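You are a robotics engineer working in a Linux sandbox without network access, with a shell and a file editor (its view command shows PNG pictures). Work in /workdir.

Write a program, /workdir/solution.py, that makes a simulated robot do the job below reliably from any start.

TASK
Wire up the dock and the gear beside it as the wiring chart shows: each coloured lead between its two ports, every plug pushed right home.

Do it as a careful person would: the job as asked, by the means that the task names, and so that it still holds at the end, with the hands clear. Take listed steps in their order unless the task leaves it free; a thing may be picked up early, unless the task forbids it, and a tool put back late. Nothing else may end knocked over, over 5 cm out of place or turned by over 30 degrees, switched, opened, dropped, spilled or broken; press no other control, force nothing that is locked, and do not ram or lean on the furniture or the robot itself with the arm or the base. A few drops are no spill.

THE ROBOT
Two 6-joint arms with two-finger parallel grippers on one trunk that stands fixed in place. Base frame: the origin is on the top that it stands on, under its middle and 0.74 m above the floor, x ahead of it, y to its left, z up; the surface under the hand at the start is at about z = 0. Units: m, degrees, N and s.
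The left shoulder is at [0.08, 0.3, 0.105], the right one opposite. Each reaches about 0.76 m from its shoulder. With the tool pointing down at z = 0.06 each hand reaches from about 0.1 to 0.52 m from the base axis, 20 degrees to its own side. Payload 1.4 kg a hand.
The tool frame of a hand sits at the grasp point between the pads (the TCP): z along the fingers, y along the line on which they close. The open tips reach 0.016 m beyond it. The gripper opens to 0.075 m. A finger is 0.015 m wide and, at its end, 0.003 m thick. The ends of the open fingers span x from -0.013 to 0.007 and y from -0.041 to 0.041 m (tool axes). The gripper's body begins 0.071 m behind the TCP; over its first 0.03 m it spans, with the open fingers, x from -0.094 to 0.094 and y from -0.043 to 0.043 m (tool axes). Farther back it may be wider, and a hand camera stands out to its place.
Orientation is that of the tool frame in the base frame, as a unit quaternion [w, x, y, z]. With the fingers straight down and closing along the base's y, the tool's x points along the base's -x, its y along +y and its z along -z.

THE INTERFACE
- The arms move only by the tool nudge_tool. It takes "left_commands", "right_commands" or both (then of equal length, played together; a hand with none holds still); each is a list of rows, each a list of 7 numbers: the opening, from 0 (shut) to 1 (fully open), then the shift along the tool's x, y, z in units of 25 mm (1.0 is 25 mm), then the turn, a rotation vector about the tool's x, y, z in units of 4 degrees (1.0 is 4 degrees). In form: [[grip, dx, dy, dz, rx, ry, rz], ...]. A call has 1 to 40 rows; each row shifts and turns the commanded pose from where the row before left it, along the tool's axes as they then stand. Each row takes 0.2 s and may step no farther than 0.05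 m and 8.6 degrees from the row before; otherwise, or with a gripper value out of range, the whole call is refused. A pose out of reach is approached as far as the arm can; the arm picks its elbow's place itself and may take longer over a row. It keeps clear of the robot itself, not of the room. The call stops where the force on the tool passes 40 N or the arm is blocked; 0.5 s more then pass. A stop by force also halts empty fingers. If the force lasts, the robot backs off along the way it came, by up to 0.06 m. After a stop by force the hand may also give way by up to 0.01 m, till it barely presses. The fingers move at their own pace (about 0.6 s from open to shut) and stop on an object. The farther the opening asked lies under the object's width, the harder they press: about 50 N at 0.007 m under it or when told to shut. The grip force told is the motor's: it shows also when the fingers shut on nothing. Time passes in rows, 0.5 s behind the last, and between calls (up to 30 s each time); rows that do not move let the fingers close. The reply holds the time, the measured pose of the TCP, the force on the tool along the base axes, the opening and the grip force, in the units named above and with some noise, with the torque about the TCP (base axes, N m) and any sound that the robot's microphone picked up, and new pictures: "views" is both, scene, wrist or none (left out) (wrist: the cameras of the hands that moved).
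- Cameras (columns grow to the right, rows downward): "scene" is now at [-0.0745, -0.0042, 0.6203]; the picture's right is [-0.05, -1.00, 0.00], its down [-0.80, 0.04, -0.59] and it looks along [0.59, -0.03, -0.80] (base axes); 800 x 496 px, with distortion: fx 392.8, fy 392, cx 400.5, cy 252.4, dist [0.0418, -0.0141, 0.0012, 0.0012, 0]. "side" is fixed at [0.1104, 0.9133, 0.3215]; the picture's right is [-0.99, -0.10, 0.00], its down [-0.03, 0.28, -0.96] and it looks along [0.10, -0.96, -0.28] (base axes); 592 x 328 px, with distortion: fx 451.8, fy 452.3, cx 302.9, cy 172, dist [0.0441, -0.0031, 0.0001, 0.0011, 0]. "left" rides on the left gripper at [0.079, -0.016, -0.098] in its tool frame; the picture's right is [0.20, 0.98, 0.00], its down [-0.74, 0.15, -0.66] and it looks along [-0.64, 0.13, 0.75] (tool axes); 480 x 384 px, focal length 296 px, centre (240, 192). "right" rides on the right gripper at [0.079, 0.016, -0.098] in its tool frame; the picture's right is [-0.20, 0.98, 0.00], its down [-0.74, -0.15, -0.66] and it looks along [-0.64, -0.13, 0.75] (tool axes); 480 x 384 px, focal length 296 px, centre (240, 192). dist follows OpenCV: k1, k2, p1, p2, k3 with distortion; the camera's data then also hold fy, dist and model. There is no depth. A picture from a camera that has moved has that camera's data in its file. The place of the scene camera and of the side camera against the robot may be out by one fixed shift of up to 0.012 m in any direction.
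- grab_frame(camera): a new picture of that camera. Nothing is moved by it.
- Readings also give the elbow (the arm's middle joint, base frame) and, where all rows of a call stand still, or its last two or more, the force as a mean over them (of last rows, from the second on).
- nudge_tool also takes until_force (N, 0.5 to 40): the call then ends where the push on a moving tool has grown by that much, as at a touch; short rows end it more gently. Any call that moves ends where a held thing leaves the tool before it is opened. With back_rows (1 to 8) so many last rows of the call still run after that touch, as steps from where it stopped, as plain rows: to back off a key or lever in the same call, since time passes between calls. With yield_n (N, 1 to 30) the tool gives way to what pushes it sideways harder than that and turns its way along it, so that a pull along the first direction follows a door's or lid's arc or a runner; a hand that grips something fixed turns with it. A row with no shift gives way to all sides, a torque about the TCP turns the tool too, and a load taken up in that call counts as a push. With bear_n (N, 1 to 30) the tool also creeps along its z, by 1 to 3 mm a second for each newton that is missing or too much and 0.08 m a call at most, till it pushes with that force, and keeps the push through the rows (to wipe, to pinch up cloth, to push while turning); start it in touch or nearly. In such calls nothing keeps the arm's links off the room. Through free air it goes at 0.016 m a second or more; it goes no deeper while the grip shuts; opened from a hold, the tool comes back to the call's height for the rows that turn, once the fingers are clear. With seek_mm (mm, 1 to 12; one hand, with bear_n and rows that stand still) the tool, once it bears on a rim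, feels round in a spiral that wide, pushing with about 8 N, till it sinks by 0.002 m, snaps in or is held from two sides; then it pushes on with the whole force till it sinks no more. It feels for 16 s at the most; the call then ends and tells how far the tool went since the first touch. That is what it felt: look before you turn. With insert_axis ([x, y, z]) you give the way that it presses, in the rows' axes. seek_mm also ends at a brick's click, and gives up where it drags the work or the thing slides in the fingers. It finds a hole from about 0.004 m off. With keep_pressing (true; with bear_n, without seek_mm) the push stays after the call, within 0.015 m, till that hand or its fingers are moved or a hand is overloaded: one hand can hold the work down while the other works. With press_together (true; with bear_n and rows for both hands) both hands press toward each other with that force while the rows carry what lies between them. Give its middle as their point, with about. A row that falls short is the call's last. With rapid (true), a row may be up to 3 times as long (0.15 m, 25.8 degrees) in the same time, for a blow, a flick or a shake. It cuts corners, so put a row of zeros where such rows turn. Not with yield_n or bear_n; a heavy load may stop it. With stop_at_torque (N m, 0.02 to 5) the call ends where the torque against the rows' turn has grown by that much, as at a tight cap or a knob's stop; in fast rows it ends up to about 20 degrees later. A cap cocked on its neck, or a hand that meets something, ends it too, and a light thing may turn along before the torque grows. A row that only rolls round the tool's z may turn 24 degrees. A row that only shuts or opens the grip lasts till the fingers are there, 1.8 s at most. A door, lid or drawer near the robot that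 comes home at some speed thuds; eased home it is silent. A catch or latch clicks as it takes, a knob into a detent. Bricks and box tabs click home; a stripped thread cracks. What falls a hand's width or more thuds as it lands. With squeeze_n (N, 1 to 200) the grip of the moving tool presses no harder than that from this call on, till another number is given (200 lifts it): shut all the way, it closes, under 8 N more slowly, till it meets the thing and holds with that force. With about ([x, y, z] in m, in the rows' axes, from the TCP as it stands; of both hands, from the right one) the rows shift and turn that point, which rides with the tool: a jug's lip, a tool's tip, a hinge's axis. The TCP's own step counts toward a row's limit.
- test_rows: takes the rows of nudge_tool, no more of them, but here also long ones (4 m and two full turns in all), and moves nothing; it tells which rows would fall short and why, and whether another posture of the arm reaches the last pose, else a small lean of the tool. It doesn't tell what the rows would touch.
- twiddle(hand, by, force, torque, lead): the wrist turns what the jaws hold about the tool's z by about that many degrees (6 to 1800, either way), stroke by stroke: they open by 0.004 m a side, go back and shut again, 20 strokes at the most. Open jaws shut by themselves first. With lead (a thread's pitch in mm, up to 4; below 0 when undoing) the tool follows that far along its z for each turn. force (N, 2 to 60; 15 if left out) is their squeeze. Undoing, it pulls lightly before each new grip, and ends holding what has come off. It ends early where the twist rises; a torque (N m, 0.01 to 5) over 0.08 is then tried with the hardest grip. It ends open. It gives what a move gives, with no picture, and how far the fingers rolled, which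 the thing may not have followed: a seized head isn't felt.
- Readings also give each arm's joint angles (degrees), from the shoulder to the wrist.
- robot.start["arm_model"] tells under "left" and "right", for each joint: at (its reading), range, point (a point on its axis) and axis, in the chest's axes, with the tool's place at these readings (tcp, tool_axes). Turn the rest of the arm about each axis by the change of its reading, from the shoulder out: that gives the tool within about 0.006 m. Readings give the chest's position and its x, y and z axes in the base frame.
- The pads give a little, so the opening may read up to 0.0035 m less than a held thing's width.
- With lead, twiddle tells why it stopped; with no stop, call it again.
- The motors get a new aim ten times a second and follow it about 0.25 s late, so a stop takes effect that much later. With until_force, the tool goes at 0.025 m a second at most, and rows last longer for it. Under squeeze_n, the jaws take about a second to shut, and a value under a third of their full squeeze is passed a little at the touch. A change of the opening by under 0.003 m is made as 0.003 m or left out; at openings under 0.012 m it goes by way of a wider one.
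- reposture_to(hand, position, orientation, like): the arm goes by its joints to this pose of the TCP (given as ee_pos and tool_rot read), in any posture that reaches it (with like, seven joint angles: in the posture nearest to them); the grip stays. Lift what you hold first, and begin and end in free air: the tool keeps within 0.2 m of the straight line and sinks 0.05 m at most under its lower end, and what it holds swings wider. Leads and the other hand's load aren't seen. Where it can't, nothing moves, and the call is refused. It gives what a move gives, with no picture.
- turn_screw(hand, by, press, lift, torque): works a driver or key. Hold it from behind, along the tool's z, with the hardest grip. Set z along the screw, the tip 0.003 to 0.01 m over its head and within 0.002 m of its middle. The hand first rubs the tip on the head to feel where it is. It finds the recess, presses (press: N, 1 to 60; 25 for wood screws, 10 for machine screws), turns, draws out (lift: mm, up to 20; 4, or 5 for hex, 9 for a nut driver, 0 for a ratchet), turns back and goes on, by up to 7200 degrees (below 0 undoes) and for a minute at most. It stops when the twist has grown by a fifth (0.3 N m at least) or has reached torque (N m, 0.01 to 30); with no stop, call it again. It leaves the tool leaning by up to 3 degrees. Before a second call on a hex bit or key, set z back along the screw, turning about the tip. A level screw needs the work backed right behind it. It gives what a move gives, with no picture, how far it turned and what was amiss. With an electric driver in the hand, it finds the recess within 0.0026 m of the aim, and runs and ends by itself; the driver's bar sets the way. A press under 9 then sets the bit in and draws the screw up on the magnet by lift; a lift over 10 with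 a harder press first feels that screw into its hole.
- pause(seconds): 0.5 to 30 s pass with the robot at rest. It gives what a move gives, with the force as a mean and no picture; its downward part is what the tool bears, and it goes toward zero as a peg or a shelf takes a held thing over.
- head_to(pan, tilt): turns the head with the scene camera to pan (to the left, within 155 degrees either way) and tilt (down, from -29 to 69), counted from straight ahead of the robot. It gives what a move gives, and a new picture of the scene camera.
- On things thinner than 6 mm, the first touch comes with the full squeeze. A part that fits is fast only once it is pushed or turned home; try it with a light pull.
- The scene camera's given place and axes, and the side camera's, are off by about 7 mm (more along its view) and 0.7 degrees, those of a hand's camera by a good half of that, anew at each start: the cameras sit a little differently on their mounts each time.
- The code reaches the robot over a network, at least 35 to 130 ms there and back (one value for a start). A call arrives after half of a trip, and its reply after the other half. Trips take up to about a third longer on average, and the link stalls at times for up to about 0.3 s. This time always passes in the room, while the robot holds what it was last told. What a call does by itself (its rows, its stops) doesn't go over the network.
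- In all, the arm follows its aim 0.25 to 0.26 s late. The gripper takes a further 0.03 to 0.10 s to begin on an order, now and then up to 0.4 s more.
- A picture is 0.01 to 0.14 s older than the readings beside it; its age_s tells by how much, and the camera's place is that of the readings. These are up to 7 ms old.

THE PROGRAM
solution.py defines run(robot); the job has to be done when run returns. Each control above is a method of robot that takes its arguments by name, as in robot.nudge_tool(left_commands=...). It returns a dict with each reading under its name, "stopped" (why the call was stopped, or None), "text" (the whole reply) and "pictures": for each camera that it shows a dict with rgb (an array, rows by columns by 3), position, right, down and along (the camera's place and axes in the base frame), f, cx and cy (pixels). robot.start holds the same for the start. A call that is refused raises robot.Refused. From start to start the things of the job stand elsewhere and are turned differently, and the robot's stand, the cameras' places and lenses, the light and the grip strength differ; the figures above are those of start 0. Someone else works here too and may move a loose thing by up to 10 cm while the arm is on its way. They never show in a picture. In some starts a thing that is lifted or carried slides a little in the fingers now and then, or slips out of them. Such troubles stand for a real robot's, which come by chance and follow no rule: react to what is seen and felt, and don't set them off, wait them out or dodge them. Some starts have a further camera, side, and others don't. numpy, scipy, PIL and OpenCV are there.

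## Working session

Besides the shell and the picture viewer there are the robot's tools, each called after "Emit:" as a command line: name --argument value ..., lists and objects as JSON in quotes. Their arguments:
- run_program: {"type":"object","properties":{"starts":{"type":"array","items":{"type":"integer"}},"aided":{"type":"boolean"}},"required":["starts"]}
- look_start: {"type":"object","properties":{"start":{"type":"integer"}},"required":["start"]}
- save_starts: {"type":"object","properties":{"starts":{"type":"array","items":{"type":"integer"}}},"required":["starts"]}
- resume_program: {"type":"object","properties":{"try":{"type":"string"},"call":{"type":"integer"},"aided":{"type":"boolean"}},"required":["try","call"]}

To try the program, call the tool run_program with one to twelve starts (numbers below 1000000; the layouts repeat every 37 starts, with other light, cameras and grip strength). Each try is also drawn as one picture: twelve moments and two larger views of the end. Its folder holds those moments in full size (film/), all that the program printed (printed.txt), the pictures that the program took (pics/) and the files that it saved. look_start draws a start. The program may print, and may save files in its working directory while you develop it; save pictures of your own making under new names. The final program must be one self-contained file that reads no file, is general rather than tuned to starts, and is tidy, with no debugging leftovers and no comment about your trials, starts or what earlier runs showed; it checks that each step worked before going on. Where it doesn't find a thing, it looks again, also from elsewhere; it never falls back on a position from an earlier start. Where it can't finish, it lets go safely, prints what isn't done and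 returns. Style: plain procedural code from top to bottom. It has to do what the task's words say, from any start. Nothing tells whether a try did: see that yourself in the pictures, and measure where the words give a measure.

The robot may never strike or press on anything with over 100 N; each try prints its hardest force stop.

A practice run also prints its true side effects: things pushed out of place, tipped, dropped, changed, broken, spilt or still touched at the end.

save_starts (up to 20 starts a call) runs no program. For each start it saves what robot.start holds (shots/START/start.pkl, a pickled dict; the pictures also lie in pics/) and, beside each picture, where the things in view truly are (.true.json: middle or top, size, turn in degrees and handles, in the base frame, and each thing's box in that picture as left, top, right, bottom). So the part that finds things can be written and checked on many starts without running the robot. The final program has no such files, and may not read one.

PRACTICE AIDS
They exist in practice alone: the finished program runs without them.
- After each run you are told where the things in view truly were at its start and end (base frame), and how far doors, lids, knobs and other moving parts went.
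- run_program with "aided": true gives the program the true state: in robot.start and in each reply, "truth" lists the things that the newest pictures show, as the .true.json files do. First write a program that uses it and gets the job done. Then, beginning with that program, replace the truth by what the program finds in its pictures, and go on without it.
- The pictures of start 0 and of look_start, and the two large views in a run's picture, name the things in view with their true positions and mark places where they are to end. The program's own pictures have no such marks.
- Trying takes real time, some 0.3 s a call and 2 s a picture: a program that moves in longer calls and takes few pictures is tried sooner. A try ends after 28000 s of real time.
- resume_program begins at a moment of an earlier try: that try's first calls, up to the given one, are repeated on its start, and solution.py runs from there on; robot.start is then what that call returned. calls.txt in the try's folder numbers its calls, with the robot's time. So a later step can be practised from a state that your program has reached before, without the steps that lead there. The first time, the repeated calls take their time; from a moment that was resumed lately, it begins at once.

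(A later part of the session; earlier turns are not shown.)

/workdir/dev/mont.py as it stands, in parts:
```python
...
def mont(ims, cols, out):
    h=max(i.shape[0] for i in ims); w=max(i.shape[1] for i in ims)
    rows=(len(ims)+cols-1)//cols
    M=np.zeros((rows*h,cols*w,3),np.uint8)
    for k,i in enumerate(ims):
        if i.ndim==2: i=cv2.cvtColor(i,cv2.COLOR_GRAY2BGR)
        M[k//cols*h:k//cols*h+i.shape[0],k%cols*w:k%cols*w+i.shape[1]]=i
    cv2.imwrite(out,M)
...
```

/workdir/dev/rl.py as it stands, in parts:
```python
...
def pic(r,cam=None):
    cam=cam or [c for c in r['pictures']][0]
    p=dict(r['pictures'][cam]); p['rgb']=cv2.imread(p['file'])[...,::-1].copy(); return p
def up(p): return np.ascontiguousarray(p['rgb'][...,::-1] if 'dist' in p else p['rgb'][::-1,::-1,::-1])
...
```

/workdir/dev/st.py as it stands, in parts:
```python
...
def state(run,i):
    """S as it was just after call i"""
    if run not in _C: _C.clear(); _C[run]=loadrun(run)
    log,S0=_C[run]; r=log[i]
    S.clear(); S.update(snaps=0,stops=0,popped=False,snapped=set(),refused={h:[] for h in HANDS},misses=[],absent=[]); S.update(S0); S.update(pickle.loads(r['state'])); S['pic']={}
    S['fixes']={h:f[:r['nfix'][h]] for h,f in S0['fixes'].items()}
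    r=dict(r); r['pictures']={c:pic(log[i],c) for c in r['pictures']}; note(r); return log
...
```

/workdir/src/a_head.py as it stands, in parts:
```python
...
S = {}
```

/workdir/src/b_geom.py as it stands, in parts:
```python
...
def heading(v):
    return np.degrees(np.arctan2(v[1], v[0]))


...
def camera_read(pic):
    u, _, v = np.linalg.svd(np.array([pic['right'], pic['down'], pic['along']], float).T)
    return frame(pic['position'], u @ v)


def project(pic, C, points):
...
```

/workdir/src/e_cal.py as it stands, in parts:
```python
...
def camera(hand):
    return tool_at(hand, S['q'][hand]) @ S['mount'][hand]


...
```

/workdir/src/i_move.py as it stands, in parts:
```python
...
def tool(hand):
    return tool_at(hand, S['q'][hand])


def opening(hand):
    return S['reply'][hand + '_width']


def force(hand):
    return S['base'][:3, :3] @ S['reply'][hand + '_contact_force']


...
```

Emit:
run_program --starts '[74,77,92,100,108,109,82,93,95,86,81,83]'

```text
start 74: the program ran to its end; ended at 2095 s after 1491 calls; force stops 2, the hardest at 40 N; side effects: none; picture: runs/052_start74/film.png
truly, at the start (base frame, m): green lead middle [0.418, 0.267, 0.003]; green plug middle [0.342, 0.387, 0.006], turned 33.0 degrees; green plug middle [0.39, 0.409, 0.006], turned 33.0 degrees; blue lead middle [0.259, 0.239, 0.003]; blue plug middle [0.212, 0.378, 0.006], turned 9.0 degrees; blue plug middle [0.265, 0.378, 0.006], turned 9.0 degrees; red lead middle [0.388, -0.039, 0.003]; red plug middle [0.404, 0.066, 0.006], turned 24.0 degrees; red plug middle [0.455, 0.08, 0.006], turned 24.0 degrees; yellow lead middle [0.232, -0.033, 0.003]; yellow plug middle [0.203, 0.113, 0.007], turned 1.0 degrees; yellow plug middle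 [0.255, 0.106, 0.007], turned 1.0 degrees; black lead middle [0.309, -0.342, 0.004]; black plug middle [0.233, -0.213, 0.007], turned 18.0 degrees; black plug middle [0.288, -0.207, 0.007], turned 24.0 degrees; purple lead middle [0.337, -0.264, 0.003]
truly, at the end (base frame, m): green lead middle [0.373, 0.302, 0.015]; green plug middle [0.458, 0.445, 0.03], turned 90.0 degrees; green plug middle [0.458, 0.215, 0.03], turned 74.0 degrees; blue lead middle [0.37, 0.217, 0.03]; blue plug middle [0.455, 0.325, 0.03], turned -90.0 degrees; blue plug middle [0.455, 0.164, 0.03], turned 95.0 degrees; red lead middle [0.332, 0.043, 0.012]; red plug middle [0.455, 0.115, 0.031], turned -90.0 degrees; red plug middle [0.455, -0.067, 0.03], turned -90.0 degrees; yellow lead middle [0.346, -0.043, 0.012]; yellow plug middle [0.457, -0.152, 0.03], turned -91.0 degrees; yellow plug middle [0.457, 0.065, 0.03], turned -90.0 degrees; black lead middle [0.366, -0.141, 0.018]; black plug middle [0.456, -0.296, 0.03], turned -90.0 degrees; black plug middle [0.456, 0.015, 0.03], turned -90.0 degrees; purple lead middle [0.319, -0.286, 0.011]

start 77: the program ran to its end; ended at 1141 s after 869 calls; force stops 1, the hardest at 40 N; side effects: none; picture: runs/052_start77/film.png
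truly, at the start (base frame, m): green lead middle [0.385, 0.005, 0.003]; green plug middle [0.369, 0.124, 0.006], turned 30.0 degrees; green plug middle [0.418, 0.144, 0.006], turned 30.0 degrees; blue lead middle [0.289, 0.261, 0.003]; blue plug middle [0.353, 0.394, 0.006], turned -35.0 degrees; blue plug middle [0.39, 0.357, 0.006], turned -35.0 degrees; red lead middle [0.391, -0.224, 0.003]; red plug middle [0.393, -0.098, 0.006], turned 15.0 degrees; red plug middle [0.445, -0.092, 0.006], turned 15.0 degrees; yellow lead middle [0.176, -0.288, 0.003]; yellow plug middle [0.196, -0.141, 0.007], turned -18.0 degrees; yellow plug middle [0.243, -0.164, 0.007], turned -18.0 degrees; black lead middle [0.185, -0.455, 0.003]; black plug middle [0.221, -0.312, 0.007], turned -24.0 degrees; black plug middle [0.266, -0.341, 0.007], turned -24.0 degrees; purple lead middle [0.389, -0.458, 0.003]
truly, at the end (base frame, m): green lead middle [0.42, 0.163, 0.013]; green plug middle [0.458, 0.245, 0.03], turned -90.0 degrees; green plug middle [0.458, 0.015, 0.03], turned -90.0 degrees; blue lead middle [0.32, 0.039, 0.012]; blue plug middle [0.455, 0.125, 0.03], turned -90.0 degrees; blue plug middle [0.455, -0.035, 0.03], turned -90.0 degrees; red lead middle [0.342, -0.177, 0.012]; red plug middle [0.455, -0.267, 0.03], turned -90.0 degrees; red plug middle [0.455, -0.085, 0.03], turned -90.0 degrees; yellow lead middle [0.325, -0.249, 0.014]; yellow plug middle [0.457, -0.135, 0.03], turned -90.0 degrees; yellow plug middle [0.457, -0.352, 0.03], turned -89.0 degrees; black lead middle [0.34, -0.342, 0.012]; black plug middle [0.456, -0.185, 0.03], turned -89.0 degrees; black plug middle [0.456, -0.496, 0.03], turned -91.0 degrees; purple lead middle [0.319, -0.479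, 0.012]

start 92: the program ran to its end; ended at 993 s after 855 calls; force stops 0; side effects: none; picture: runs/052_start92/film.png
truly, at the start (base frame, m): green lead middle [0.329, 0.164, 0.003]; green plug middle [0.4, 0.296, 0.006], turned -38.0 degrees; green plug middle [0.436, 0.257, 0.006], turned -38.0 degrees; blue lead middle [0.165, 0.102, 0.003]; blue plug middle [0.154, 0.248, 0.006], turned -6.0 degrees; blue plug middle [0.205, 0.235, 0.006], turned -6.0 degrees; red lead middle [0.441, -0.154, 0.003]; red plug middle [0.404, -0.027, 0.006], turned 27.0 degrees; red plug middle [0.454, -0.011, 0.006], turned 26.0 degrees; yellow lead middle [0.22, -0.19, 0.003]; yellow plug middle [0.203, -0.038, 0.007], turned -16.0 degrees; yellow plug middle [0.251, -0.06, 0.007], turned -16.0 degrees; black lead middle [0.138, -0.416, 0.003]; black plug middle [0.137, -0.269, 0.007], turned -10.0 degrees; black plug middle [0.187, -0.286, 0.007], turned -10.0 degrees; purple lead middle [0.32, -0.52, 0.003]
truly, at the end (base frame, m): green lead middle [0.326, 0.126, 0.014]; green plug middle [0.458, 0.245, 0.03], turned -90.0 degrees; green plug middle [0.458, 0.015, 0.03], turned -90.0 degrees; blue lead middle [0.32, 0.039, 0.012]; blue plug middle [0.455, 0.125, 0.03], turned -90.0 degrees; blue plug middle [0.455, -0.035, 0.03], turned -90.0 degrees; red lead middle [0.379, -0.198, 0.015]; red plug middle [0.455, -0.086, 0.03], turned -89.0 degrees; red plug middle [0.455, -0.267, 0.029], turned -90.0 degrees; yellow lead middle [0.33, -0.262, 0.012]; yellow plug middle [0.457, -0.135, 0.03], turned -90.0 degrees; yellow plug middle [0.457, -0.352, 0.03], turned -90.0 degrees; black lead middle [0.34, -0.344, 0.012]; black plug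 middle [0.456, -0.185, 0.03], turned -90.0 degrees; black plug middle [0.456, -0.496, 0.03], turned -90.0 degrees; purple lead middle [0.319, -0.48, 0.011]

start 100: the program ran to its end; ended at 3019 s after 2136 calls; force stops 1, the hardest at 40 N; side effects: none; picture: runs/052_start100/film.png
truly, at the start (base frame, m): green lead middle [0.328, 0.042, 0.005]; green plug middle [0.374, 0.185, 0.006], turned -29.0 degrees; green plug middle [0.418, 0.151, 0.006], turned -25.0 degrees; blue lead middle [0.32, 0.109, 0.003]; blue plug middle [0.272, 0.248, 0.006], turned 6.0 degrees; blue plug middle [0.324, 0.246, 0.006], turned 5.0 degrees; red lead middle [0.434, -0.288, 0.003]; red plug middle [0.38, -0.165, 0.006], turned 31.0 degrees; red plug middle [0.428, -0.144, 0.006], turned 31.0 degrees; yellow lead middle [0.245, -0.32, 0.003]; yellow plug middle [0.242, -0.171, 0.007], turned -9.0 degrees; yellow plug middle [0.292, -0.186, 0.007], turned -9.0 degrees; black lead middle [0.112, -0.468, 0.003]; black plug middle [0.147, -0.325, 0.007], turned -24.0 degrees; black plug middle [0.191, -0.353, 0.007], turned -24.0 degrees; purple lead middle [0.321, -0.589, 0.003]
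truly, at the end (base frame, m): green lead middle [0.383, 0.032, 0.015]; green plug middle [0.458, 0.145, 0.03], turned 90.0 degrees; green plug middle [0.458, -0.085, 0.03], turned 91.0 degrees; blue lead middle [0.402, -0.017, 0.015]; blue plug middle [0.455, 0.025, 0.029], turned -89.0 degrees; blue plug middle [0.455, -0.135, 0.031], turned -90.0 degrees; red lead middle [0.337, -0.286, 0.011]; red plug middle [0.456, -0.185, 0.03], turned -90.0 degrees; red plug middle [0.455, -0.366, 0.03], turned -91.0 degrees; yellow lead middle [0.333, -0.361, 0.012]; yellow plug middle [0.458, -0.235, 0.03], turned -90.0 degrees; yellow plug middle [0.458, -0.452, 0.03], turned -90.0 degrees; black lead middle [0.339, -0.443, 0.015]; black plug middle [0.456, -0.285, 0.03], turned -89.0 degrees; black plug middle [0.456, -0.596, 0.03], turned -90.0 degrees; purple lead middle [0.319, -0.577, 0.011]

start 108: the program ran to its end; ended at 860 s after 609 calls; force stops 1, the hardest at 40 N; side effects: none; picture: runs/052_start108/film.png
truly, at the start (base frame, m): green lead middle [0.376, 0.283, 0.003]; green plug middle [0.401, 0.43, 0.006], turned -21.0 degrees; green plug middle [0.449, 0.406, 0.006], turned -18.0 degrees; blue lead middle [0.373, 0.324, 0.005]; blue plug middle [0.289, 0.444, 0.006], turned 21.0 degrees; blue plug middle [0.34, 0.459, 0.006], turned 25.0 degrees; red lead middle [0.437, -0.065, 0.003]; red plug middle [0.385, 0.051, 0.006], turned 39.0 degrees; red plug middle [0.431, 0.078, 0.006], turned 39.0 degrees; yellow lead middle [0.309, -0.175, 0.003]; yellow plug middle [0.3, -0.027, 0.007], turned -6.0 degrees; yellow plug middle [0.35, -0.04, 0.007], turned -6.0 degrees; black lead middle [0.421, -0.5, 0.003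]; black plug middle [0.365, -0.364, 0.007], turned 12.0 degrees; black plug middle [0.418, -0.361, 0.007], turned 12.0 degrees; purple lead middle [0.437, -0.349, 0.029]
truly, at the end (base frame, m): green lead middle [0.347, 0.228, 0.014]; green plug middle [0.458, 0.345, 0.03], turned -90.0 degrees; green plug middle [0.458, 0.115, 0.03], turned -90.0 degrees; blue lead middle [0.371, 0.215, 0.017]; blue plug middle [0.455, 0.225, 0.03], turned -90.0 degrees; blue plug middle [0.455, 0.065, 0.03], turned -90.0 degrees; red lead middle [0.343, -0.088, 0.013]; red plug middle [0.456, 0.015, 0.03], turned -90.0 degrees; red plug middle [0.455, -0.167, 0.03], turned -91.0 degrees; yellow lead middle [0.329, -0.158, 0.013]; yellow plug middle [0.458, -0.035, 0.03], turned -90.0 degrees; yellow plug middle [0.458, -0.252, 0.03], turned -90.0 degrees; black lead middle [0.343, -0.254, 0.01]; black plug middle [0.456, -0.085, 0.029], turned -90.0 degrees; black plug middle [0.455, -0.396, 0.029], turned -90.0 degrees; purple lead middle [0.34, -0.384, 0.011]

start 109: the program ran to its end; ended at 885 s after 695 calls; force stops 1, the hardest at 60 N; side effects: none; picture: runs/052_start109/film.png
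truly, at the start (base frame, m): green lead middle [0.291, 0.482, 0.003]; green plug middle [0.325, 0.631, 0.006], turned -32.0 degrees; green plug middle [0.365, 0.597, 0.006], turned -32.0 degrees; blue lead middle [0.197, 0.44, 0.003]; blue plug middle [0.228, 0.583, 0.006], turned -22.0 degrees; blue plug middle [0.273, 0.556, 0.006], turned -22.0 degrees; red lead middle [0.399, 0.09, 0.003]; red plug middle [0.389, 0.236, 0.006], turned -6.0 degrees; red plug middle [0.44, 0.223, 0.006], turned -6.0 degrees; yellow lead middle [0.148, 0.09, 0.003]; yellow plug middle [0.198, 0.23, 0.007], turned -29.0 degrees; yellow plug middle [0.239, 0.198, 0.007], turned -29.0 degrees; black lead middle [0.092, -0.065, 0.004]; black plug middle [0.128, 0.077, 0.007], turned -25.0 degrees; black plug middle [0.173, 0.049, 0.007], turned -24.0 degrees; purple lead middle [0.385, -0.226, 0.003]
truly, at the end (base frame, m): green lead middle [0.327, 0.418, 0.014]; green plug middle [0.458, 0.545, 0.03], turned -90.0 degrees; green plug middle [0.458, 0.315, 0.03], turned -90.0 degrees; blue lead middle [0.32, 0.338, 0.012]; blue plug middle [0.455, 0.425, 0.03], turned -90.0 degrees; blue plug middle [0.455, 0.265, 0.03], turned -90.0 degrees; red lead middle [0.382, 0.088, 0.013]; red plug middle [0.455, 0.215, 0.03], turned -90.0 degrees; red plug middle [0.455, 0.033, 0.031], turned -91.0 degrees; yellow lead middle [0.333, 0.036, 0.014]; yellow plug middle [0.457, 0.165, 0.03], turned -89.0 degrees; yellow plug middle [0.457, -0.052, 0.03], turned -90.0 degrees; black lead middle [0.34, -0.044, 0.013]; black plug middle [0.456, 0.115, 0.03], turned -89.0 degrees; black plug middle [0.456, -0.196, 0.03], turned -90.0 degrees; purple lead middle [0.319, -0.187, 0.011]

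start 82: the program ran to its end; ended at 1875 s after 1321 calls; force stops 2, the hardest at 47 N; side effects: none; picture: runs/052_start82/film.png
truly, at the start (base frame, m): green lead middle [0.354, -0.075, 0.003]; green plug middle [0.343, 0.068, 0.006], turned -6.0 degrees; green plug middle [0.394, 0.055, 0.006], turned -6.0 degrees; blue lead middle [0.134, 0.004, 0.003]; blue plug middle [0.139, 0.15, 0.006], turned -12.0 degrees; blue plug middle [0.189, 0.131, 0.006], turned -12.0 degrees; red lead middle [0.36, -0.324, 0.003]; red plug middle [0.329, -0.184, 0.006], turned 9.0 degrees; red plug middle [0.382, -0.184, 0.006], turned 9.0 degrees; yellow lead middle [0.222, -0.371, 0.003]; yellow plug middle [0.212, -0.219, 0.007], turned -27.0 degrees; yellow plug middle [0.255, -0.249, 0.007], turned -27.0 degrees; black lead middle [0.184, -0.497, 0.003]; black plug middle [0.174, -0.358, 0.007], turned 15.0 degrees; purple lead middle [0.428, -0.533, 0.003]; purple plug middle [0.412, -0.386, 0.007], turned -4.0 degrees
truly, at the end (base frame, m): green lead middle [0.327, 0.024, 0.012]; green plug middle [0.458, 0.145, 0.03], turned -89.0 degrees; green plug middle [0.458, -0.085, 0.03], turned -90.0 degrees; blue lead middle [0.32, -0.062, 0.014]; blue plug middle [0.456, 0.025, 0.03], turned -90.0 degrees; blue plug middle [0.456, -0.135, 0.03], turned -90.0 degrees; red lead middle [0.322, -0.277, 0.011]; red plug middle [0.455, -0.185, 0.03], turned -90.0 degrees; red plug middle [0.455, -0.367, 0.03], turned -90.0 degrees; yellow lead middle [0.33, -0.369, 0.012]; yellow plug middle [0.457, -0.235, 0.03], turned -90.0 degrees; yellow plug middle [0.457, -0.452, 0.03], turned -90.0 degrees; black lead middle [0.343, -0.435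, 0.015]; black plug middle [0.456, -0.285, 0.03], turned -90.0 degrees; black plug middle [0.456, -0.596, 0.03], turned -90.0 degrees; purple lead middle [0.414, -0.634, 0.014]

start 93: the program ran to its end; ended at 861 s after 595 calls; force stops 0; side effects: none; picture: runs/052_start93/film.png
truly, at the start (base frame, m): green lead middle [0.296, 0.341, 0.003]; green plug middle [0.344, 0.483, 0.006], turned -26.0 degrees; green plug middle [0.385, 0.451, 0.006], turned -30.0 degrees; blue lead middle [0.236, 0.31, 0.004]; blue plug middle [0.173, 0.444, 0.006], turned 15.0 degrees; red lead middle [0.374, -0.07, 0.003]; red plug middle [0.358, 0.075, 0.006], turned -4.0 degrees; red plug middle [0.409, 0.064, 0.006], turned -4.0 degrees; yellow lead middle [0.225, 0.038, 0.003]; yellow plug middle [0.209, 0.189, 0.007], turned -22.0 degrees; yellow plug middle [0.254, 0.162, 0.007], turned -22.0 degrees; black lead middle [0.202, -0.196, 0.003]; black plug middle [0.151, -0.059, 0.007], turned 10.0 degrees; black plug middle [0.204, -0.057, 0.007], turned 10.0 degrees; purple lead middle [0.442, -0.322, 0.003]; purple plug middle [0.4, -0.192, 0.007], turned 25.0 degrees
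truly, at the end (base frame, m): green lead middle [0.326, 0.326, 0.014]; green plug middle [0.458, 0.445, 0.03], turned -90.0 degrees; green plug middle [0.458, 0.215, 0.03], turned -90.0 degrees; blue lead middle [0.32, 0.238, 0.012]; blue plug middle [0.455, 0.325, 0.03], turned -90.0 degrees; blue plug middle [0.455, 0.165, 0.03], turned -90.0 degrees; red lead middle [0.335, 0.008, 0.014]; red plug middle [0.455, 0.115, 0.03], turned -90.0 degrees; red plug middle [0.455, -0.067, 0.03], turned -90.0 degrees; yellow lead middle [0.339, -0.037, 0.015]; yellow plug middle [0.458, -0.152, 0.03], turned -90.0 degrees; yellow plug middle [0.457, 0.065, 0.03], turned -90.0 degrees; black lead middle [0.339, -0.142, 0.014]; black plug middle [0.456, 0.015, 0.03], turned -90.0 degrees; black plug middle [0.456, -0.296, 0.029], turned -90.0 degrees; purple lead middle [0.322, -0.255, 0.011]

start 95: the program ran to its end; ended at 1294 s after 908 calls; force stops 0; side effects: none; picture: runs/052_start95/film.png
truly, at the start (base frame, m): green lead middle [0.409, 0.238, 0.004]; green plug middle [0.333, 0.309, 0.006], turned 87.0 degrees; green plug middle [0.326, 0.368, 0.006], turned 49.0 degrees; blue lead middle [0.26, -0.062, 0.003]; blue plug middle [0.195, 0.073, 0.006], turned 8.0 degrees; blue plug middle [0.247, 0.072, 0.006], turned 8.0 degrees; red lead middle [0.367, -0.407, 0.003]; red plug middle [0.35, -0.282, 0.006], turned 25.0 degrees; red plug middle [0.401, -0.267, 0.006], turned 25.0 degrees; yellow lead middle [0.257, -0.311, 0.003]; yellow plug middle [0.203, -0.173, 0.007], turned 11.0 degrees; yellow plug middle [0.255, -0.17, 0.007], turned 11.0 degrees; black lead middle [0.124, -0.526, 0.003]; black plug middle [0.197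, -0.407, 0.007], turned -20.0 degrees; purple lead middle [0.432, -0.58, 0.003]; purple plug middle [0.399, -0.441, 0.007], turned 12.0 degrees
truly, at the end (base frame, m): green lead middle [0.367, 0.028, 0.023]; green plug middle [0.458, 0.145, 0.03], turned -90.0 degrees; green plug middle [0.458, -0.085, 0.03], turned -90.0 degrees; blue lead middle [0.322, -0.072, 0.012]; blue plug middle [0.455, 0.025, 0.03], turned -90.0 degrees; blue plug middle [0.455, -0.135, 0.03], turned -90.0 degrees; red lead middle [0.326, -0.299, 0.012]; red plug middle [0.455, -0.185, 0.03], turned -89.0 degrees; red plug middle [0.455, -0.367, 0.03], turned -89.0 degrees; yellow lead middle [0.327, -0.332, 0.013]; yellow plug middle [0.457, -0.235, 0.03], turned -90.0 degrees; yellow plug middle [0.457, -0.452, 0.03], turned -90.0 degrees; black lead middle [0.339, -0.441, 0.014]; black plug middle [0.456, -0.285, 0.03], turned -90.0 degrees; black plug middle [0.456, -0.596, 0.03], turned -90.0 degrees; purple lead middle [0.413, -0.521, 0.012]

start 86: the program ran to its end; ended at 1153 s after 843 calls; force stops 1, the hardest at 40 N; side effects: none; picture: runs/052_start86/film.png
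truly, at the start (base frame, m): green lead middle [0.41, 0.149, 0.005]; green plug middle [0.461, 0.238, 0.006], turned 0.0 degrees; green plug middle [0.513, 0.23, 0.006], turned 0.0 degrees; blue lead middle [0.349, 0.009, 0.003]; blue plug middle [0.242, 0.11, 0.006], turned 37.0 degrees; blue plug middle [0.289, 0.135, 0.006], turned 37.0 degrees; red lead middle [0.311, -0.276, 0.003]; red plug middle [0.357, -0.137, 0.006], turned -30.0 degrees; red plug middle [0.399, -0.17, 0.006], turned -27.0 degrees; yellow lead middle [0.281, -0.32, 0.004]; yellow plug middle [0.227, -0.182, 0.007], turned 12.0 degrees; yellow plug middle [0.28, -0.178, 0.007], turned 14.0 degrees; black lead middle [0.101, -0.488, 0.003]; black plug middle [0.156, -0.352, 0.007], turned -32.0 degrees; black plug middle [0.196, -0.386, 0.007], turned -32.0 degrees; purple lead middle [0.321, -0.629, 0.003]
truly, at the end (base frame, m): green lead middle [0.367, 0.043, 0.016]; green plug middle [0.458, 0.145, 0.03], turned -90.0 degrees; green plug middle [0.458, -0.085, 0.03], turned -90.0 degrees; blue lead middle [0.32, -0.061, 0.012]; blue plug middle [0.456, 0.025, 0.03], turned -90.0 degrees; blue plug middle [0.455, -0.135, 0.03], turned -90.0 degrees; red lead middle [0.329, -0.306, 0.011]; red plug middle [0.455, -0.185, 0.03], turned -90.0 degrees; red plug middle [0.455, -0.367, 0.03], turned -90.0 degrees; yellow lead middle [0.329, -0.342, 0.012]; yellow plug middle [0.457, -0.235, 0.03], turned -90.0 degrees; yellow plug middle [0.457, -0.452, 0.03], turned -90.0 degrees; black lead middle [0.339, -0.439, 0.015]; black plug middle [0.456, -0.285, 0.03], turned -90.0 degrees; black plug middle [0.456, -0.596, 0.03], turned -90.0 degrees; purple lead middle [0.319, -0.586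, 0.012]

start 81: the program ran to its end; ended at 1089 s after 926 calls; force stops 1, the hardest at 40 N; side effects: none; picture: runs/052_start81/film.png
truly, at the start (base frame, m): green lead middle [0.418, 0.015, 0.003]; green plug middle [0.381, 0.16, 0.006], turned 4.0 degrees; green plug middle [0.434, 0.156, 0.006], turned 4.0 degrees; blue lead middle [0.137, 0.02, 0.003]; blue plug middle [0.102, 0.163, 0.006], turned 4.0 degrees; blue plug middle [0.154, 0.158, 0.006], turned 4.0 degrees; red lead middle [0.279, -0.169, 0.003]; red plug middle [0.329, -0.031, 0.006], turned -30.0 degrees; red plug middle [0.37, -0.064, 0.006], turned -30.0 degrees; yellow lead middle [0.277, -0.283, 0.005]; yellow plug middle [0.237, -0.141, 0.007], turned 5.0 degrees; yellow plug middle [0.29, -0.142, 0.007], turned 6.0 degrees; black lead middle [0.234, -0.369, 0.003]; black plug middle [0.136, -0.258, 0.007], turned 33.0 degrees; black plug middle [0.185, -0.241, 0.007], turned 29.0 degrees; purple lead middle [0.425, -0.46, 0.003]
truly, at the end (base frame, m): green lead middle [0.327, 0.123, 0.012]; green plug middle [0.458, 0.245, 0.03], turned -90.0 degrees; green plug middle [0.458, 0.015, 0.03], turned -90.0 degrees; blue lead middle [0.32, 0.038, 0.014]; blue plug middle [0.455, 0.125, 0.03], turned -90.0 degrees; blue plug middle [0.456, -0.035, 0.03], turned -90.0 degrees; red lead middle [0.322, -0.175, 0.011]; red plug middle [0.455, -0.085, 0.03], turned -90.0 degrees; red plug middle [0.455, -0.267, 0.03], turned -90.0 degrees; yellow lead middle [0.361, -0.284, 0.012]; yellow plug middle [0.458, -0.135, 0.03], turned -90.0 degrees; yellow plug middle [0.457, -0.352, 0.03], turned -90.0 degrees; black lead middle [0.359, -0.333, 0.016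]; black plug middle [0.456, -0.185, 0.03], turned -90.0 degrees; black plug middle [0.456, -0.496, 0.03], turned -91.0 degrees; purple lead middle [0.321, -0.469, 0.011]

start 83: the program ran to its end; ended at 773 s after 550 calls; force stops 0; side effects: none; picture: runs/052_start83/film.png
truly, at the start (base frame, m): green lead middle [0.357, 0.145, 0.003]; green plug middle [0.358, 0.264, 0.006], turned 15.0 degrees; green plug middle [0.41, 0.27, 0.006], turned 15.0 degrees; blue lead middle [0.231, 0.329, 0.003]; blue plug middle [0.287, 0.464, 0.006], turned -33.0 degrees; blue plug middle [0.327, 0.43, 0.006], turned -33.0 degrees; red lead middle [0.421, -0.085, 0.003]; red plug middle [0.352, 0.036, 0.006], turned 31.0 degrees; red plug middle [0.4, 0.056, 0.006], turned 31.0 degrees; yellow lead middle [0.258, -0.167, 0.003]; yellow plug middle [0.21, -0.026, 0.007], turned 9.0 degrees; yellow plug middle [0.263, -0.026, 0.007], turned 9.0 degrees; black lead middle [0.239, -0.349, 0.003]; black plug middle [0.155, -0.229, 0.007], turned 25.0 degrees; black plug middle [0.205, -0.214, 0.007], turned 25.0 degrees; purple lead middle [0.426, -0.408, 0.003]
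truly, at the end (base frame, m): green lead middle [0.343, 0.252, 0.011]; green plug middle [0.458, 0.345, 0.03], turned -90.0 degrees; green plug middle [0.458, 0.115, 0.03], turned -90.0 degrees; blue lead middle [0.32, 0.138, 0.012]; blue plug middle [0.456, 0.225, 0.03], turned -90.0 degrees; blue plug middle [0.455, 0.065, 0.03], turned -90.0 degrees; red lead middle [0.395, -0.107, 0.012]; red plug middle [0.455, 0.015, 0.03], turned -90.0 degrees; red plug middle [0.455, -0.167, 0.03], turned -90.0 degrees; yellow lead middle [0.334, -0.16, 0.016]; yellow plug middle [0.458, -0.035, 0.03], turned -90.0 degrees; yellow plug middle [0.457, -0.252, 0.03], turned -90.0 degrees; black lead middle [0.355, -0.244, 0.02]; black plug middle [0.456, -0.396, 0.03], turned -90.0 degrees; black plug middle [0.456, -0.085, 0.03], turned -89.0 degrees; purple lead middle [0.355, -0.309, 0.018]
```

```bash
cd /workdir; cat runs/052_start*/printed.txt | head; for s in 74 100 82 109; do ./an 52_$s | cut -c1-420; done
```

```text
== 052_start74 plain 8
132 red(-21,-13,107) Lr133 PASS- t014 DRAG(-70,-82,42) Lr142(-90,-74,103)c13 t168 inr7T@167p1
248 yellow(-218,12,78) Lr249c79x4x49 t000 t000 DRAG(-213,-1,70) Lr264(-219,0,105)c77x0x65 t028 DRAG(-184,-130,105) Lr274(-189,-66,80)c84x29 t150 R105 Lr288(-169,-4,77)c0x72 ROLL0.0 t150 inr5T@313p1
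386 green(-82,315,119) Ll387 t109 R109 inl2F@401p0 Ll413(-177,80,-42)c0x63x99 t024 POP420 DRAG(-216,155,-65) Ll423(-230,219,-49)c116 t112 R109 inl2T@455p1 ?1=3.5 ?1=3.2 F40478 NOSNAP481[12,-2,3] anewF PRESS1 ?1=1.0 ?3=inf ?3=inf ?1=1.2 ?3=inf
561 black(-245,-300,64) Lr562 t123 BLOCK586 inr10T@588p1
627 None
632 None
637 FOLLOW None Ll639(-1,100,-49)c0x93
639 SEARCH blue(-1,100,-49) Ll640(-4,99,-58)c0x92 PASS- t024 DRAG(-66,100,10) Ll651(-64,22,-91)c0x58 t021 DRAG(-76,84,-74) Ll660(-71,71,-77)c2x4x8x85 t042 DRAG(-113,100,-22) Ll670(-109,26,-105)c0x46x50 t112 R112 Ll685(-129,-47,-88) ROLL90.0 t112 PASS(-152,120,90) Ll695(-140,123,76)c19 t112 Ll703(-59,72,34)c18 ROLL90.0 t112 PASS(-126,48,0)
717 blue(-126,66,14) Ll720 t112 Ll727 ROLL90.0 t112 PASS(-210,52,-90) Ll737(-175,33,-52)c0x57 t014 DRAG(-188,158,-87) Ll747(-182,129,-38)c0x97 t112 R112 Ll760(-176,111,-49) ROLL90.0 t112 PASS(-196,66,0) Ll770(-173,73,-11)c11 t112 Ll777(-166,76,-3) ROLL90.0 t112 PASS(-80,-6,90)
791 blue(-89,26,28) Lr792c0x65 DRAG- t112 R112 Lr806(-70,54,15) ROLL90.0 t112 PASS(-186,48,0) Lr816(-176,44,-16)c0x56 DRAG- t112 R112 Lr830(-79,63,26) ROLL90.0 t112 PASS(-193,60,60) Lr842(-149,52,5)c0x56 DRAG- t112 R112 Lr856(-79,65,27) ROLL90.0 t112 PASS(-168,78,0) Lr868(-141,58,2)c0x57 DRAG- t112 R112
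886 blue(-86,66,17) Ll890 t112 Ll897 ROLL90.0 t112 PASS(-220,10,-90) Ll907(-200,11,-67)c0x-8 t018 DRAG(-227,73,-66) Ll916(-231,67,-77)c0x76 t112 Ll923(-226,64,-73)c0x60x66 ROLL90.0 t021 DRAG(-225,202,-93) Ll933(-254,139,-104) t112 Ll940(-247,137,-99)c0x61x72 ROLL90.0 t112 PASS(-186,48,0)
952 blue(-187,56,-30) Lr955c12 t112 R112 Lr969c16 ROLL90.0 t112 PASS(-194,26,0) Lr980(-179,52,-35)c17x44x48 t021 DRAG(-252,48,10) Lr990(-217,51,-62)c13x61 t021 DRAG(-253,51,22) Lr1000(-218,12,-67)c1 t109 PASS(-220,33,150) Lr1010(-200,10,-141)c0x28 t112 PASS(-132,-39,-30) Lr1020(-138,-41,-91)c26 t112 PASS(-246,49,150)
1032 None Ll1036(-247,36,-162)
1036 SEARCH blue(-247,36,-162) Ll1037(-248,35,-162) t112 R112 Ll1052(-238,35,-132) ROLL90.0 t112 PASS(-198,52,90) Ll1062(-205,59,153)c35x31x47 t014 DRAG(-131,-19,130) Ll1071(-137,-30,-159)c96x58 t021 DRAG(-112,20,-104) Ll1080(-140,14,-162) t203 R112 Ll1094(-126,2,-134) ROLL60.0 t112 PASS(-112,76,0) Ll1104(-120,53,-51)c29x49 t168 R171 inl3T@1139p1 F401163 NOSNAP1167[13,2,0] anewF PRESS2 ?3=1.4 NOSNAP1190[9,1,1] anewF 
1235 red(-10,0,27) Ll1236 PASS- t021 DRAG(-71,-31,20) Ll1245(-73,-13,33) t171 inl4T@1285p3 ?4=None
== 052_start100 plain 8
285 red(-169,7,123) Lr286 t170 R170 inr4T@326p2 ?4=1.0 ?4=1.2 NOSNAP348[10,-1,1] anewF PRESS4
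395 blue(-207,434,94) Ll396 t170 R169 inl1T@429p1 ?1=1.0
436 green(-174,134,-146) Ll438c92x-6x-2x1x5x9x25x29x62 t031 POP444 DRAG(-105,231,-118) Ll449(-48,280,60)c0x-10x-6x-2x3x74 t022 DRAG(-88,249,30) Ll458(-69,266,53)c0x3x7x87 t034 R- Ll466(-32,337,58)c1x81 t108 inl0T@491p1 ?1=inf ?1=inf NOSNAP522[8,-1,-2] anewF PRESS3 ?1=inf
549 green(6,285,16) Ll550c164x66x70 t016 DRAG(-145,265,5) Ll559(-115,258,-2)c32x91 t110 R050 Ll573(-118,291,20)c1x88x92x96 t109 NOSNAP601[11,1,3] NOSNAP616[12,0,0] anewF NOSNAP631[13,1,0] anewF inl2F@632p1 F40633 Lr647-
689 None
694 None
699 FOLLOW None Lr711- Lr713(-325,-127,96)
713 SEARCH black(-325,-127,96) Lr714(-325,-127,96) t118 R000 Lr729(-277,-191,91) t120 PASS(-126,-159,60) Lr739(-126,-156,59)c0x91x95x99 t120 inr6T@765p1
771 None
776 None
782 FOLLOW green(-54,67,-110) Ll783(-41,110,44)c61x-10x-6 t000 t000 DRAG(-41,110,44) Ll799(-38,122,72)c93x-13x-9x44 DRAG- t019 PASS- DRAG-
810 green(-67,74,-148) DRAG- DRAG- t016 POP824 DRAG(-116,183,-50)
826 FOLLOW green(-116,183,-50) Lr828- ?3=inf ?3=inf
850 blue(-98,151,5) Lr851c0x48x54x60 t025 DRAG(-215,143,4) Lr861(-242,103,-10)c0x59 t022 DRAG(-284,188,-70) Lr871(-326,222,-44)c0x28x56 t170 R170 inr3T@936p7
942 None
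947 None t027 DRAG(-148,76,143)
961 FOLLOW green(-148,76,143) Lr963(-64,102,-15)c156 DRAG- t157 R124 NOFEEL985 inr2F@986p0 Ll999-
1004 None
1062 SEARCH None ?2=inf
1083 None t000 t000 DRAG(-228,81,-167)
1104 FOLLOW green(-228,81,-167) Lr1106-
1111 None t030 DRAG(-143,140,-106)
1123 FOLLOW green(-143,140,-106) Ll1126(-115,159,21)c12x67x71 DRAG- t151 R109 NOFEEL1147 inl2F@1148p0
1157 green(-156,144,17) Lr1158c125x74 t111 R031 Lr1173c139 DRAG- t110 R117 NOFEEL1195 inr2F@1196p0
1205 green(-163,97,-150) Ll1206c164 t000 t027 DRAG(-115,139,-141) Ll1222(-111,127,-168)c2x-13x42 t000 t027 DRAG(-83,224,-99) Ll1240(-87,180,-137)c40x-13 t111 R111 NOSNAP1283[-0,6,-3] NOSNAP1298[-1,3,-4] NOSNAP1313[-1,2,-2] NOSNAP1328[-0,2,-3] NOSNAP1343[-1,3,-0] NOSNAP1358[-1,3,-2] NOSNAP1373[-0,-0,-3] NOSNAP1388[0,3,-6] NOSNAP1403[-0,2,0] NOSNAP1418[-0,2,-3] NOSNAP1433[-1,2,-6] NOSNAP1448[-1,3,-2] NOSNAP1463[-0,-0,-
1474 green(-167,98,-165) DRAG- t033 DRAG(-128,156,-80)
1491 FOLLOW green(-128,156,-80) Ll1492(-153,151,162)c79 t111 PASS(-177,156,0) Ll1502(-183,144,127) t110 PASS(-203,149,-150) Ll1513(-194,123,163)c1 t112 PASS(-205,144,0) Ll1523(-206,133,123)c1 t111 PASS(-231,137,-150) Ll1533(-229,131,153)c6 t149 PASS(-110,177,30) Ll1543(-129,179,56)c48 t110 R111 NOSNAP1590[3,-1,2] NOSNAP1605[3,-0,2] NOSNAP1620[3,-1,2] NOSNAP1640[3,-1,2] NOSNAP1660[3,-1,2] NOSNAP1690[3,-1,2] inl2F@1692
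1699 green(-135,107,22) t000 t000 DRAG(-108,143,65)
1715 FOLLOW green(-108,143,65) Lr1716(-106,123,24)c86 t109 R108 inr2T@1750p1 ?1=3.9 ?1=3.8 NOSNAP1777[9,2,0] anewF PRESS1 ?3=3.0 ?3=2.7 POP1794 anewF PRESS3 ?3=inf ?3=inf ?3=inf
1825 blue(-27,21,-49) Lr1826c0x48 t022 DRAG(-79,48,-16) Lr1835(-126,37,-118) t170 PASS(-158,43,-30) Lr1845(-163,64,-108)c0x48 t024 DRAG(-123,182,-108) Lr1855(-155,243,-122)c0x51x55 t000 PASS- t000 t000 DRAG(-155,243,-122) Lr1876(-152,227,-147)c0x41 t199 PASS(-128,41,-30) Lr1886(-131,38,-52)c0x51 t170 R170 NOFEEL1907 inr3F@1908p0 Lr1920(-170,48,-56) t170 NOSNAP1970[6,-1,4] anewT inr3T@1981p5 ?1=1.2
== 052_start82 plain 9
64 purple(-14,-204,77) Lr65 F4069 t000 PASS- t000 t000 DRAG(-6,-199,87) Lr86(-5,-198,89) PASS- t000 t000 DRAG(-5,-198,89) F40102 Lr103(-6,-197,94) PASS- DRAG-
141 purple(-16,-207,77) Lr142 t000 R- Lr150(-6,-202,81) t022 DRAG(-71,-272,41) Lr160(-113,-254,91) t118 R122 inr11F@174p0 Lr186(-203,-372,73) t122 R122 NOFEEL207 inr11F@208p0 Lr220(-171,-366,47) t122 NOSNAP248[-1,4,-5] NOSNAP274[13,8,8] inr11F@275p5
282 purple(3,-350,0) Lr285 t118 NOSNAP315[2,1,-2] inr11T@327p2
397 yellow(-221,-55,56) Lr398c0x54 t022 DRAG(-222,-148,85) Lr408(-184,-92,56)c0x37 t022 DRAG(-233,-185,63) Lr418(-224,-139,70) t150 inr8T@443p1
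449 yellow(2,-291,0) Lr451-
630 None
677 None
682 None t019 DRAG(-302,-334,108)
696 FOLLOW black(-302,-334,108) Lr698(-317,-295,112) t118 PASS(-115,-156,-60) Lr708(-137,-128,179)c45 t170 PASS(-122,-158,-90) Lr718(-125,-117,167)c0x-9 t000 t000 DRAG(-125,-117,167) Lr735(-106,-112,172) t166 PASS(-165,-165,60) Lr745(-190,-184,157) t122 PASS(-172,-192,-90) Lr755(-176,-162,174)c79 t118 PASS(-85,-150,-60) Lr765(-128,-133,-175) t170 PASS(-92,-124,90)
779 black(-136,-153,159) Lr783c109 t122 PASS(-176,-188,-90) Lr793(-186,-174,-158)c33 t122 PASS(-89,-150,-60) Lr803(-130,-135,-170) t166 PASS(-96,-124,90) Lr813(-128,-150,173)c95x68x72 DRAG- t122 PASS(-141,-173,60) Lr823(-168,-205,168) t122 PASS(-148,-200,-90) Lr833(-159,-183,-170) t122 PASS(-197,-173,60) Lr843(-210,-213,165) t122 PASS(-204,-200,-90)
855 black(-218,-174,-169) Lr856c104 t122 PASS(-85,-150,-60) Lr866(-122,-117,-173)c35 t166 PASS(-92,-124,90) Lr877(-121,-151,167)c145 DRAG- t122 PASS(-173,-185,60) Lr887(-196,-214,171) t118 PASS(-180,-212,-90) Lr897(-178,-179,-174) t122 PASS(-121,-185,60) Lr907(-139,-202,138) t122 PASS(-128,-212,-90) Lr917(-116,-176,164)c0x33x37x41x45x49x53x57 t000 t019 DRAG(-106,-218,84)
936 None t019 DRAG(-175,-343,39)
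950 FOLLOW black(-175,-343,39) Lr953(-193,-265,142)c85 t122 PASS(-160,-196,-90) Lr963(-176,-173,-163)c16 t118 PASS(-175,-187,30) Lr973(-197,-176,116)c0x-4 t013 DRAG(-162,-216,136) Lr982(-143,-206,115) t122 PASS(-188,-208,-90) Lr992(-196,-174,169)c12 t122 PASS(-125,-183,60) Lr1002(-141,-191,111) t118 R118 BLOCK1032 inr6T@1034p1
== 052_start109 plain 9
130 black(-298,-148,66) Lr131c81 t121 R116 inr10F@165p2 F40167 ?10=inf Lr178(-128,-412,-4) t118 inr10T@203p1
277 yellow(-275,30,86) Ll278 t150 R151 inl5T@310p1 ?5=1.3 ?5=1.4 NOSNAP332[14,1,-0] anewF PRESS5
338 red(-32,25,81) Ll339c0x68 DRAG- t177 R172 NOSNAP427[6,2,5] anewT inl7T@441p9
```

```bash
cd /workdir && grep -c "heard: pop" runs/04[689]_*/dbg.txt runs/052_*/dbg.txt | grep -v ":0"; for f in runs/04[689]_*/dbg.txt runs/05[0-2]_*/dbg.txt; do grep -A1 "heard.*pop" $f | grep -v "^--" | grep -v ">>" | cut -c1-70 | sed "s|^|$(echo $f | cut -c6-18) |"; done; cat dev/q13.py
```

```text
runs/046_start16/dbg.txt:1
runs/046_start22/dbg.txt:1
runs/048_start29/dbg.txt:1
runs/048_start63/dbg.txt:1
runs/049_start55/dbg.txt:4
runs/052_start100/dbg.txt:3
runs/052_start74/dbg.txt:2
runs/052_start92/dbg.txt:1
046_start16/d 428 drag_cord left 0.0495 -> [-216.7 -111.2    7. ] yaw 66.4 pitch 0.0
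046_start22/d 454   push True [5.8 0.9 3.4] [8.  1.2 4.2] [11.3  1.4  5. ] [16.6  1.
048_start29/d 597 drag_cord left 0.0445 -> [-136.3  137.3    6. ] yaw 71.6 pitch 0.0
048_start63/d 461 look_closely left -> green [-106.5  204.6    6. ] yaw -134.2 pitch
049_start55/d 392 drag_cord right 0 -> [-71.1  19.8   6. ] yaw 44.5 pitch 0.0 roll 0
049_start55/d 402 drag_cord right 0 -> [-71.2  25.9   6. ] yaw 44.9 pitch 0.0 roll 0
049_start55/d 1013 put_away left green -> None  t 1598 
051_start64/d 708 push_anew left 4 0.0069 -> False  t 1156 
051_start64/d 782 drag_cord right 0.0400 -> [ -94.7 -118.     6. ] yaw 59.2 pitch 0.
052_start100/ 446 drag_cord left 0.0650 -> [-105.7  231.7    6. ] yaw -118.7 pitch 0
052_start100/ 826 drag_cord right 0.0400 -> [-116.2  183.1    6. ] yaw -50.8 pitch 0
052_start100/ 1794 push_anew right 3 0.0061 -> False  t 2667 
052_start74/d 421 drag_cord left 0.0650 -> [-216.7  155.2    6. ] yaw -65.6 pitch 0.
052_start74/d 1203 push_anew left 4 0.0080 -> False  t 1921 
052_start92/d 359 drag_cord right 0.0400 -> [-74.3 -31.8   6. ] yaw 47.0 pitch 0.0 r
exec(open('/workdir/dev/st.py').read())
ims=[]
for a in sys.argv[1:]:
    run,i,col,x,y=a.split(':'); i=int(i); log=state(run,i)
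    while not log[i]['pictures']: i-=1
    state(run,i); h=list(log[i]['pictures'])[0]; v=hand_view(h,np.array([float(x),float(y),0]),.12)
    F=find_plugs(v,col); p=min(F,key=lambda p:np.linalg.norm(middle(p['P'])[:2]-[float(x),float(y)]))
    im=cv2.resize(up(v['pic']),None,fx=1.5,fy=1.5,interpolation=cv2.INTER_CUBIC); f=lambda q:tuple(np.int32((np.array([479,383])-q+.5)*1.5))
    draw_plug(im,v['pic'],v['C'],p['P'],plug_size(col),k=1.5)
    for q in project(v['pic'],v['C'],np.insert(p['cord'],2,.003,axis=1)): cv2.circle(im,f(q),2,(0,255,255),-1)
    for T,w,c,tr in islice(pinches(h,p,.014),3):
        print(a,'pinch',c,round(tr,3),'w',round(w,4),'z',T[:3,2],'p',T[:3,3])
    for T,w,c,tr in islice(pinches(h,p,.014),1):
        for s in (1,-1):
            for q in project(v['pic'],v['C'],apply(T,(FINGER[0]+[0,w/2,0])*[1,s,1])): cv2.circle(im,f(q),2,(0,0,255),-1)
    ims.append(lab(im,a))
mont(ims,2,'/workdir/v/a.png')
```

```bash
cd /workdir && cat > dev/q14.py <<'EOF'
# RUN:idx_of_drag_end ... : scene before with the fingertip path, hand picture before, next picture after
exec(open('/workdir/dev/st.py').read())
ims=[]
for a in sys.argv[1:]:
    run,i=a.split(':'); i=int(i); log=state(run,i)
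    k=i
    while not log[k]['pictures']: k-=1
    h=list(log[k]['pictures'])[0]; path=[]
    for j in range(k+1,i+1):
        state(run,j); path.append((tool(h),opening(h),'pop' in log[j]['text'],force(h)))
    print(a,h,[( (T[:3,3]*1000).round().astype(int).tolist(),round(w*1000),p,f.round().tolist()) for T,w,p,f in path[-6:]], 'yaw %.0f'%heading(-path[-1][0][:3,0]), sorted(S['home']))
    state(run,k); p=S['pic'][h]; C=camera(h); im=up(p).copy()
    for T,w,pop,f in path[-6:]:
        q=np.array([479,383])-project(p,C,T[:3,3]*[1,1,0])[0]; cv2.circle(im,tuple(np.int32(q)),4,(0,0,255) if pop else (255,255,255),-1)
    ims.append(lab(im,a))
    j=k
    while 'scene' not in log[j]['pictures']: j-=1
    state(run,j); p=S['pic']['scene']; C=S['base']@camera_read(p); im=up(p).copy()
    for T,w,pop,f in path[-6:]: cv2.circle(im,tuple(np.int32(project(p,C,T[:3,3]*[1,1,0])[0])),2,(0,0,255) if pop else (255,255,255),-1)
    c=np.int32(project(p,C,path[-3][0][:3,3])[0]); x0=np.clip(c[0]-120,0,560); y0=np.clip(c[1]-110,0,300)
    ims.append(lab(cv2.resize(im[y0:y0+192,x0:x0+240],None,fx=2,fy=2,interpolation=cv2.INTER_CUBIC),str(j)))
    j=i+1
    while not log[j]['pictures']: j+=1
    im=up(pic(log[j])); ims.append(lab(im[60:444,160:640].copy() if im.shape[1]>500 else im,'after %d'%j))
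mont(ims,3,'/workdir/v/a.png')
EOF
rm -f v/a.png; python3 dev/q14.py 52_74:421 52_100:446 52_100:826 52_92:359
```

```text
52_74:421 left [([-161, 127, 16], 15, False, [3.0, -2.0, 6.0]), ([-161, 127, 16], 2, False, [-4.0, -0.0, 6.0]), ([-157, 125, 24], 2, False, [2.0, 1.0, -3.0]), ([-226, 267, 26], 2, False, [12.0, -4.0, 1.0]), ([-228, 269, 25], 20, True, [7.0, -3.0, 1.0]), ([-227, 271, 56], 20, False, [-2.0, 1.0, -2.0])] yaw -28 [1, 3, 4, 5, 7, 8, 9, 11]
52_100:446 left [([-102, 182, 18], 15, False, [-1.0, 0.0, 4.0]), ([-102, 183, 17], 3, False, [3.0, -4.0, 8.0]), ([-101, 180, 23], 3, False, [-0.0, -0.0, -3.0]), ([-62, 304, 24], 3, True, [6.0, -4.0, -1.0]), ([-63, 305, 24], 20, False, [6.0, -4.0, -2.0]), ([-61, 304, 52], 20, False, [1.0, -1.0, -2.0])] yaw -133 [1, 3, 4, 5, 7, 8, 9, 10, 11]
52_100:826 right [([-51, 148, 19], 15, False, [2.0, 2.0, 11.0]), ([-47, 151, 19], 2, False, [-4.0, -4.0, 6.0]), ([-48, 150, 23], 2, False, [-0.0, 1.0, -2.0]), ([-192, 279, 28], 2, True, [-2.0, -8.0, -1.0]), ([-193, 279, 28], 20, False, [1.0, 1.0, 2.0]), ([-190, 284, 55], 20, False, [-0.0, -1.0, -2.0])] yaw 138 [0, 1, 3, 4, 5, 6, 7, 8, 9, 10, 11]
52_92:359 right [([-79, -64, 19], 12, False, [-6.0, 0.0, 14.0]), ([-75, -63, 19], 2, False, [0.0, -0.0, 4.0]), ([-76, -62, 24], 2, False, [-1.0, 1.0, -5.0]), ([-166, -122, 28], 0, True, [2.0, 2.0, -0.0]), ([-168, -123, 27], 20, False, [0.0, 1.0, -1.0]), ([-174, -115, 55], 20, False, [-1.0, -1.0, -2.0])] yaw 82 [4, 5, 6, 8, 9, 10, 11]
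```

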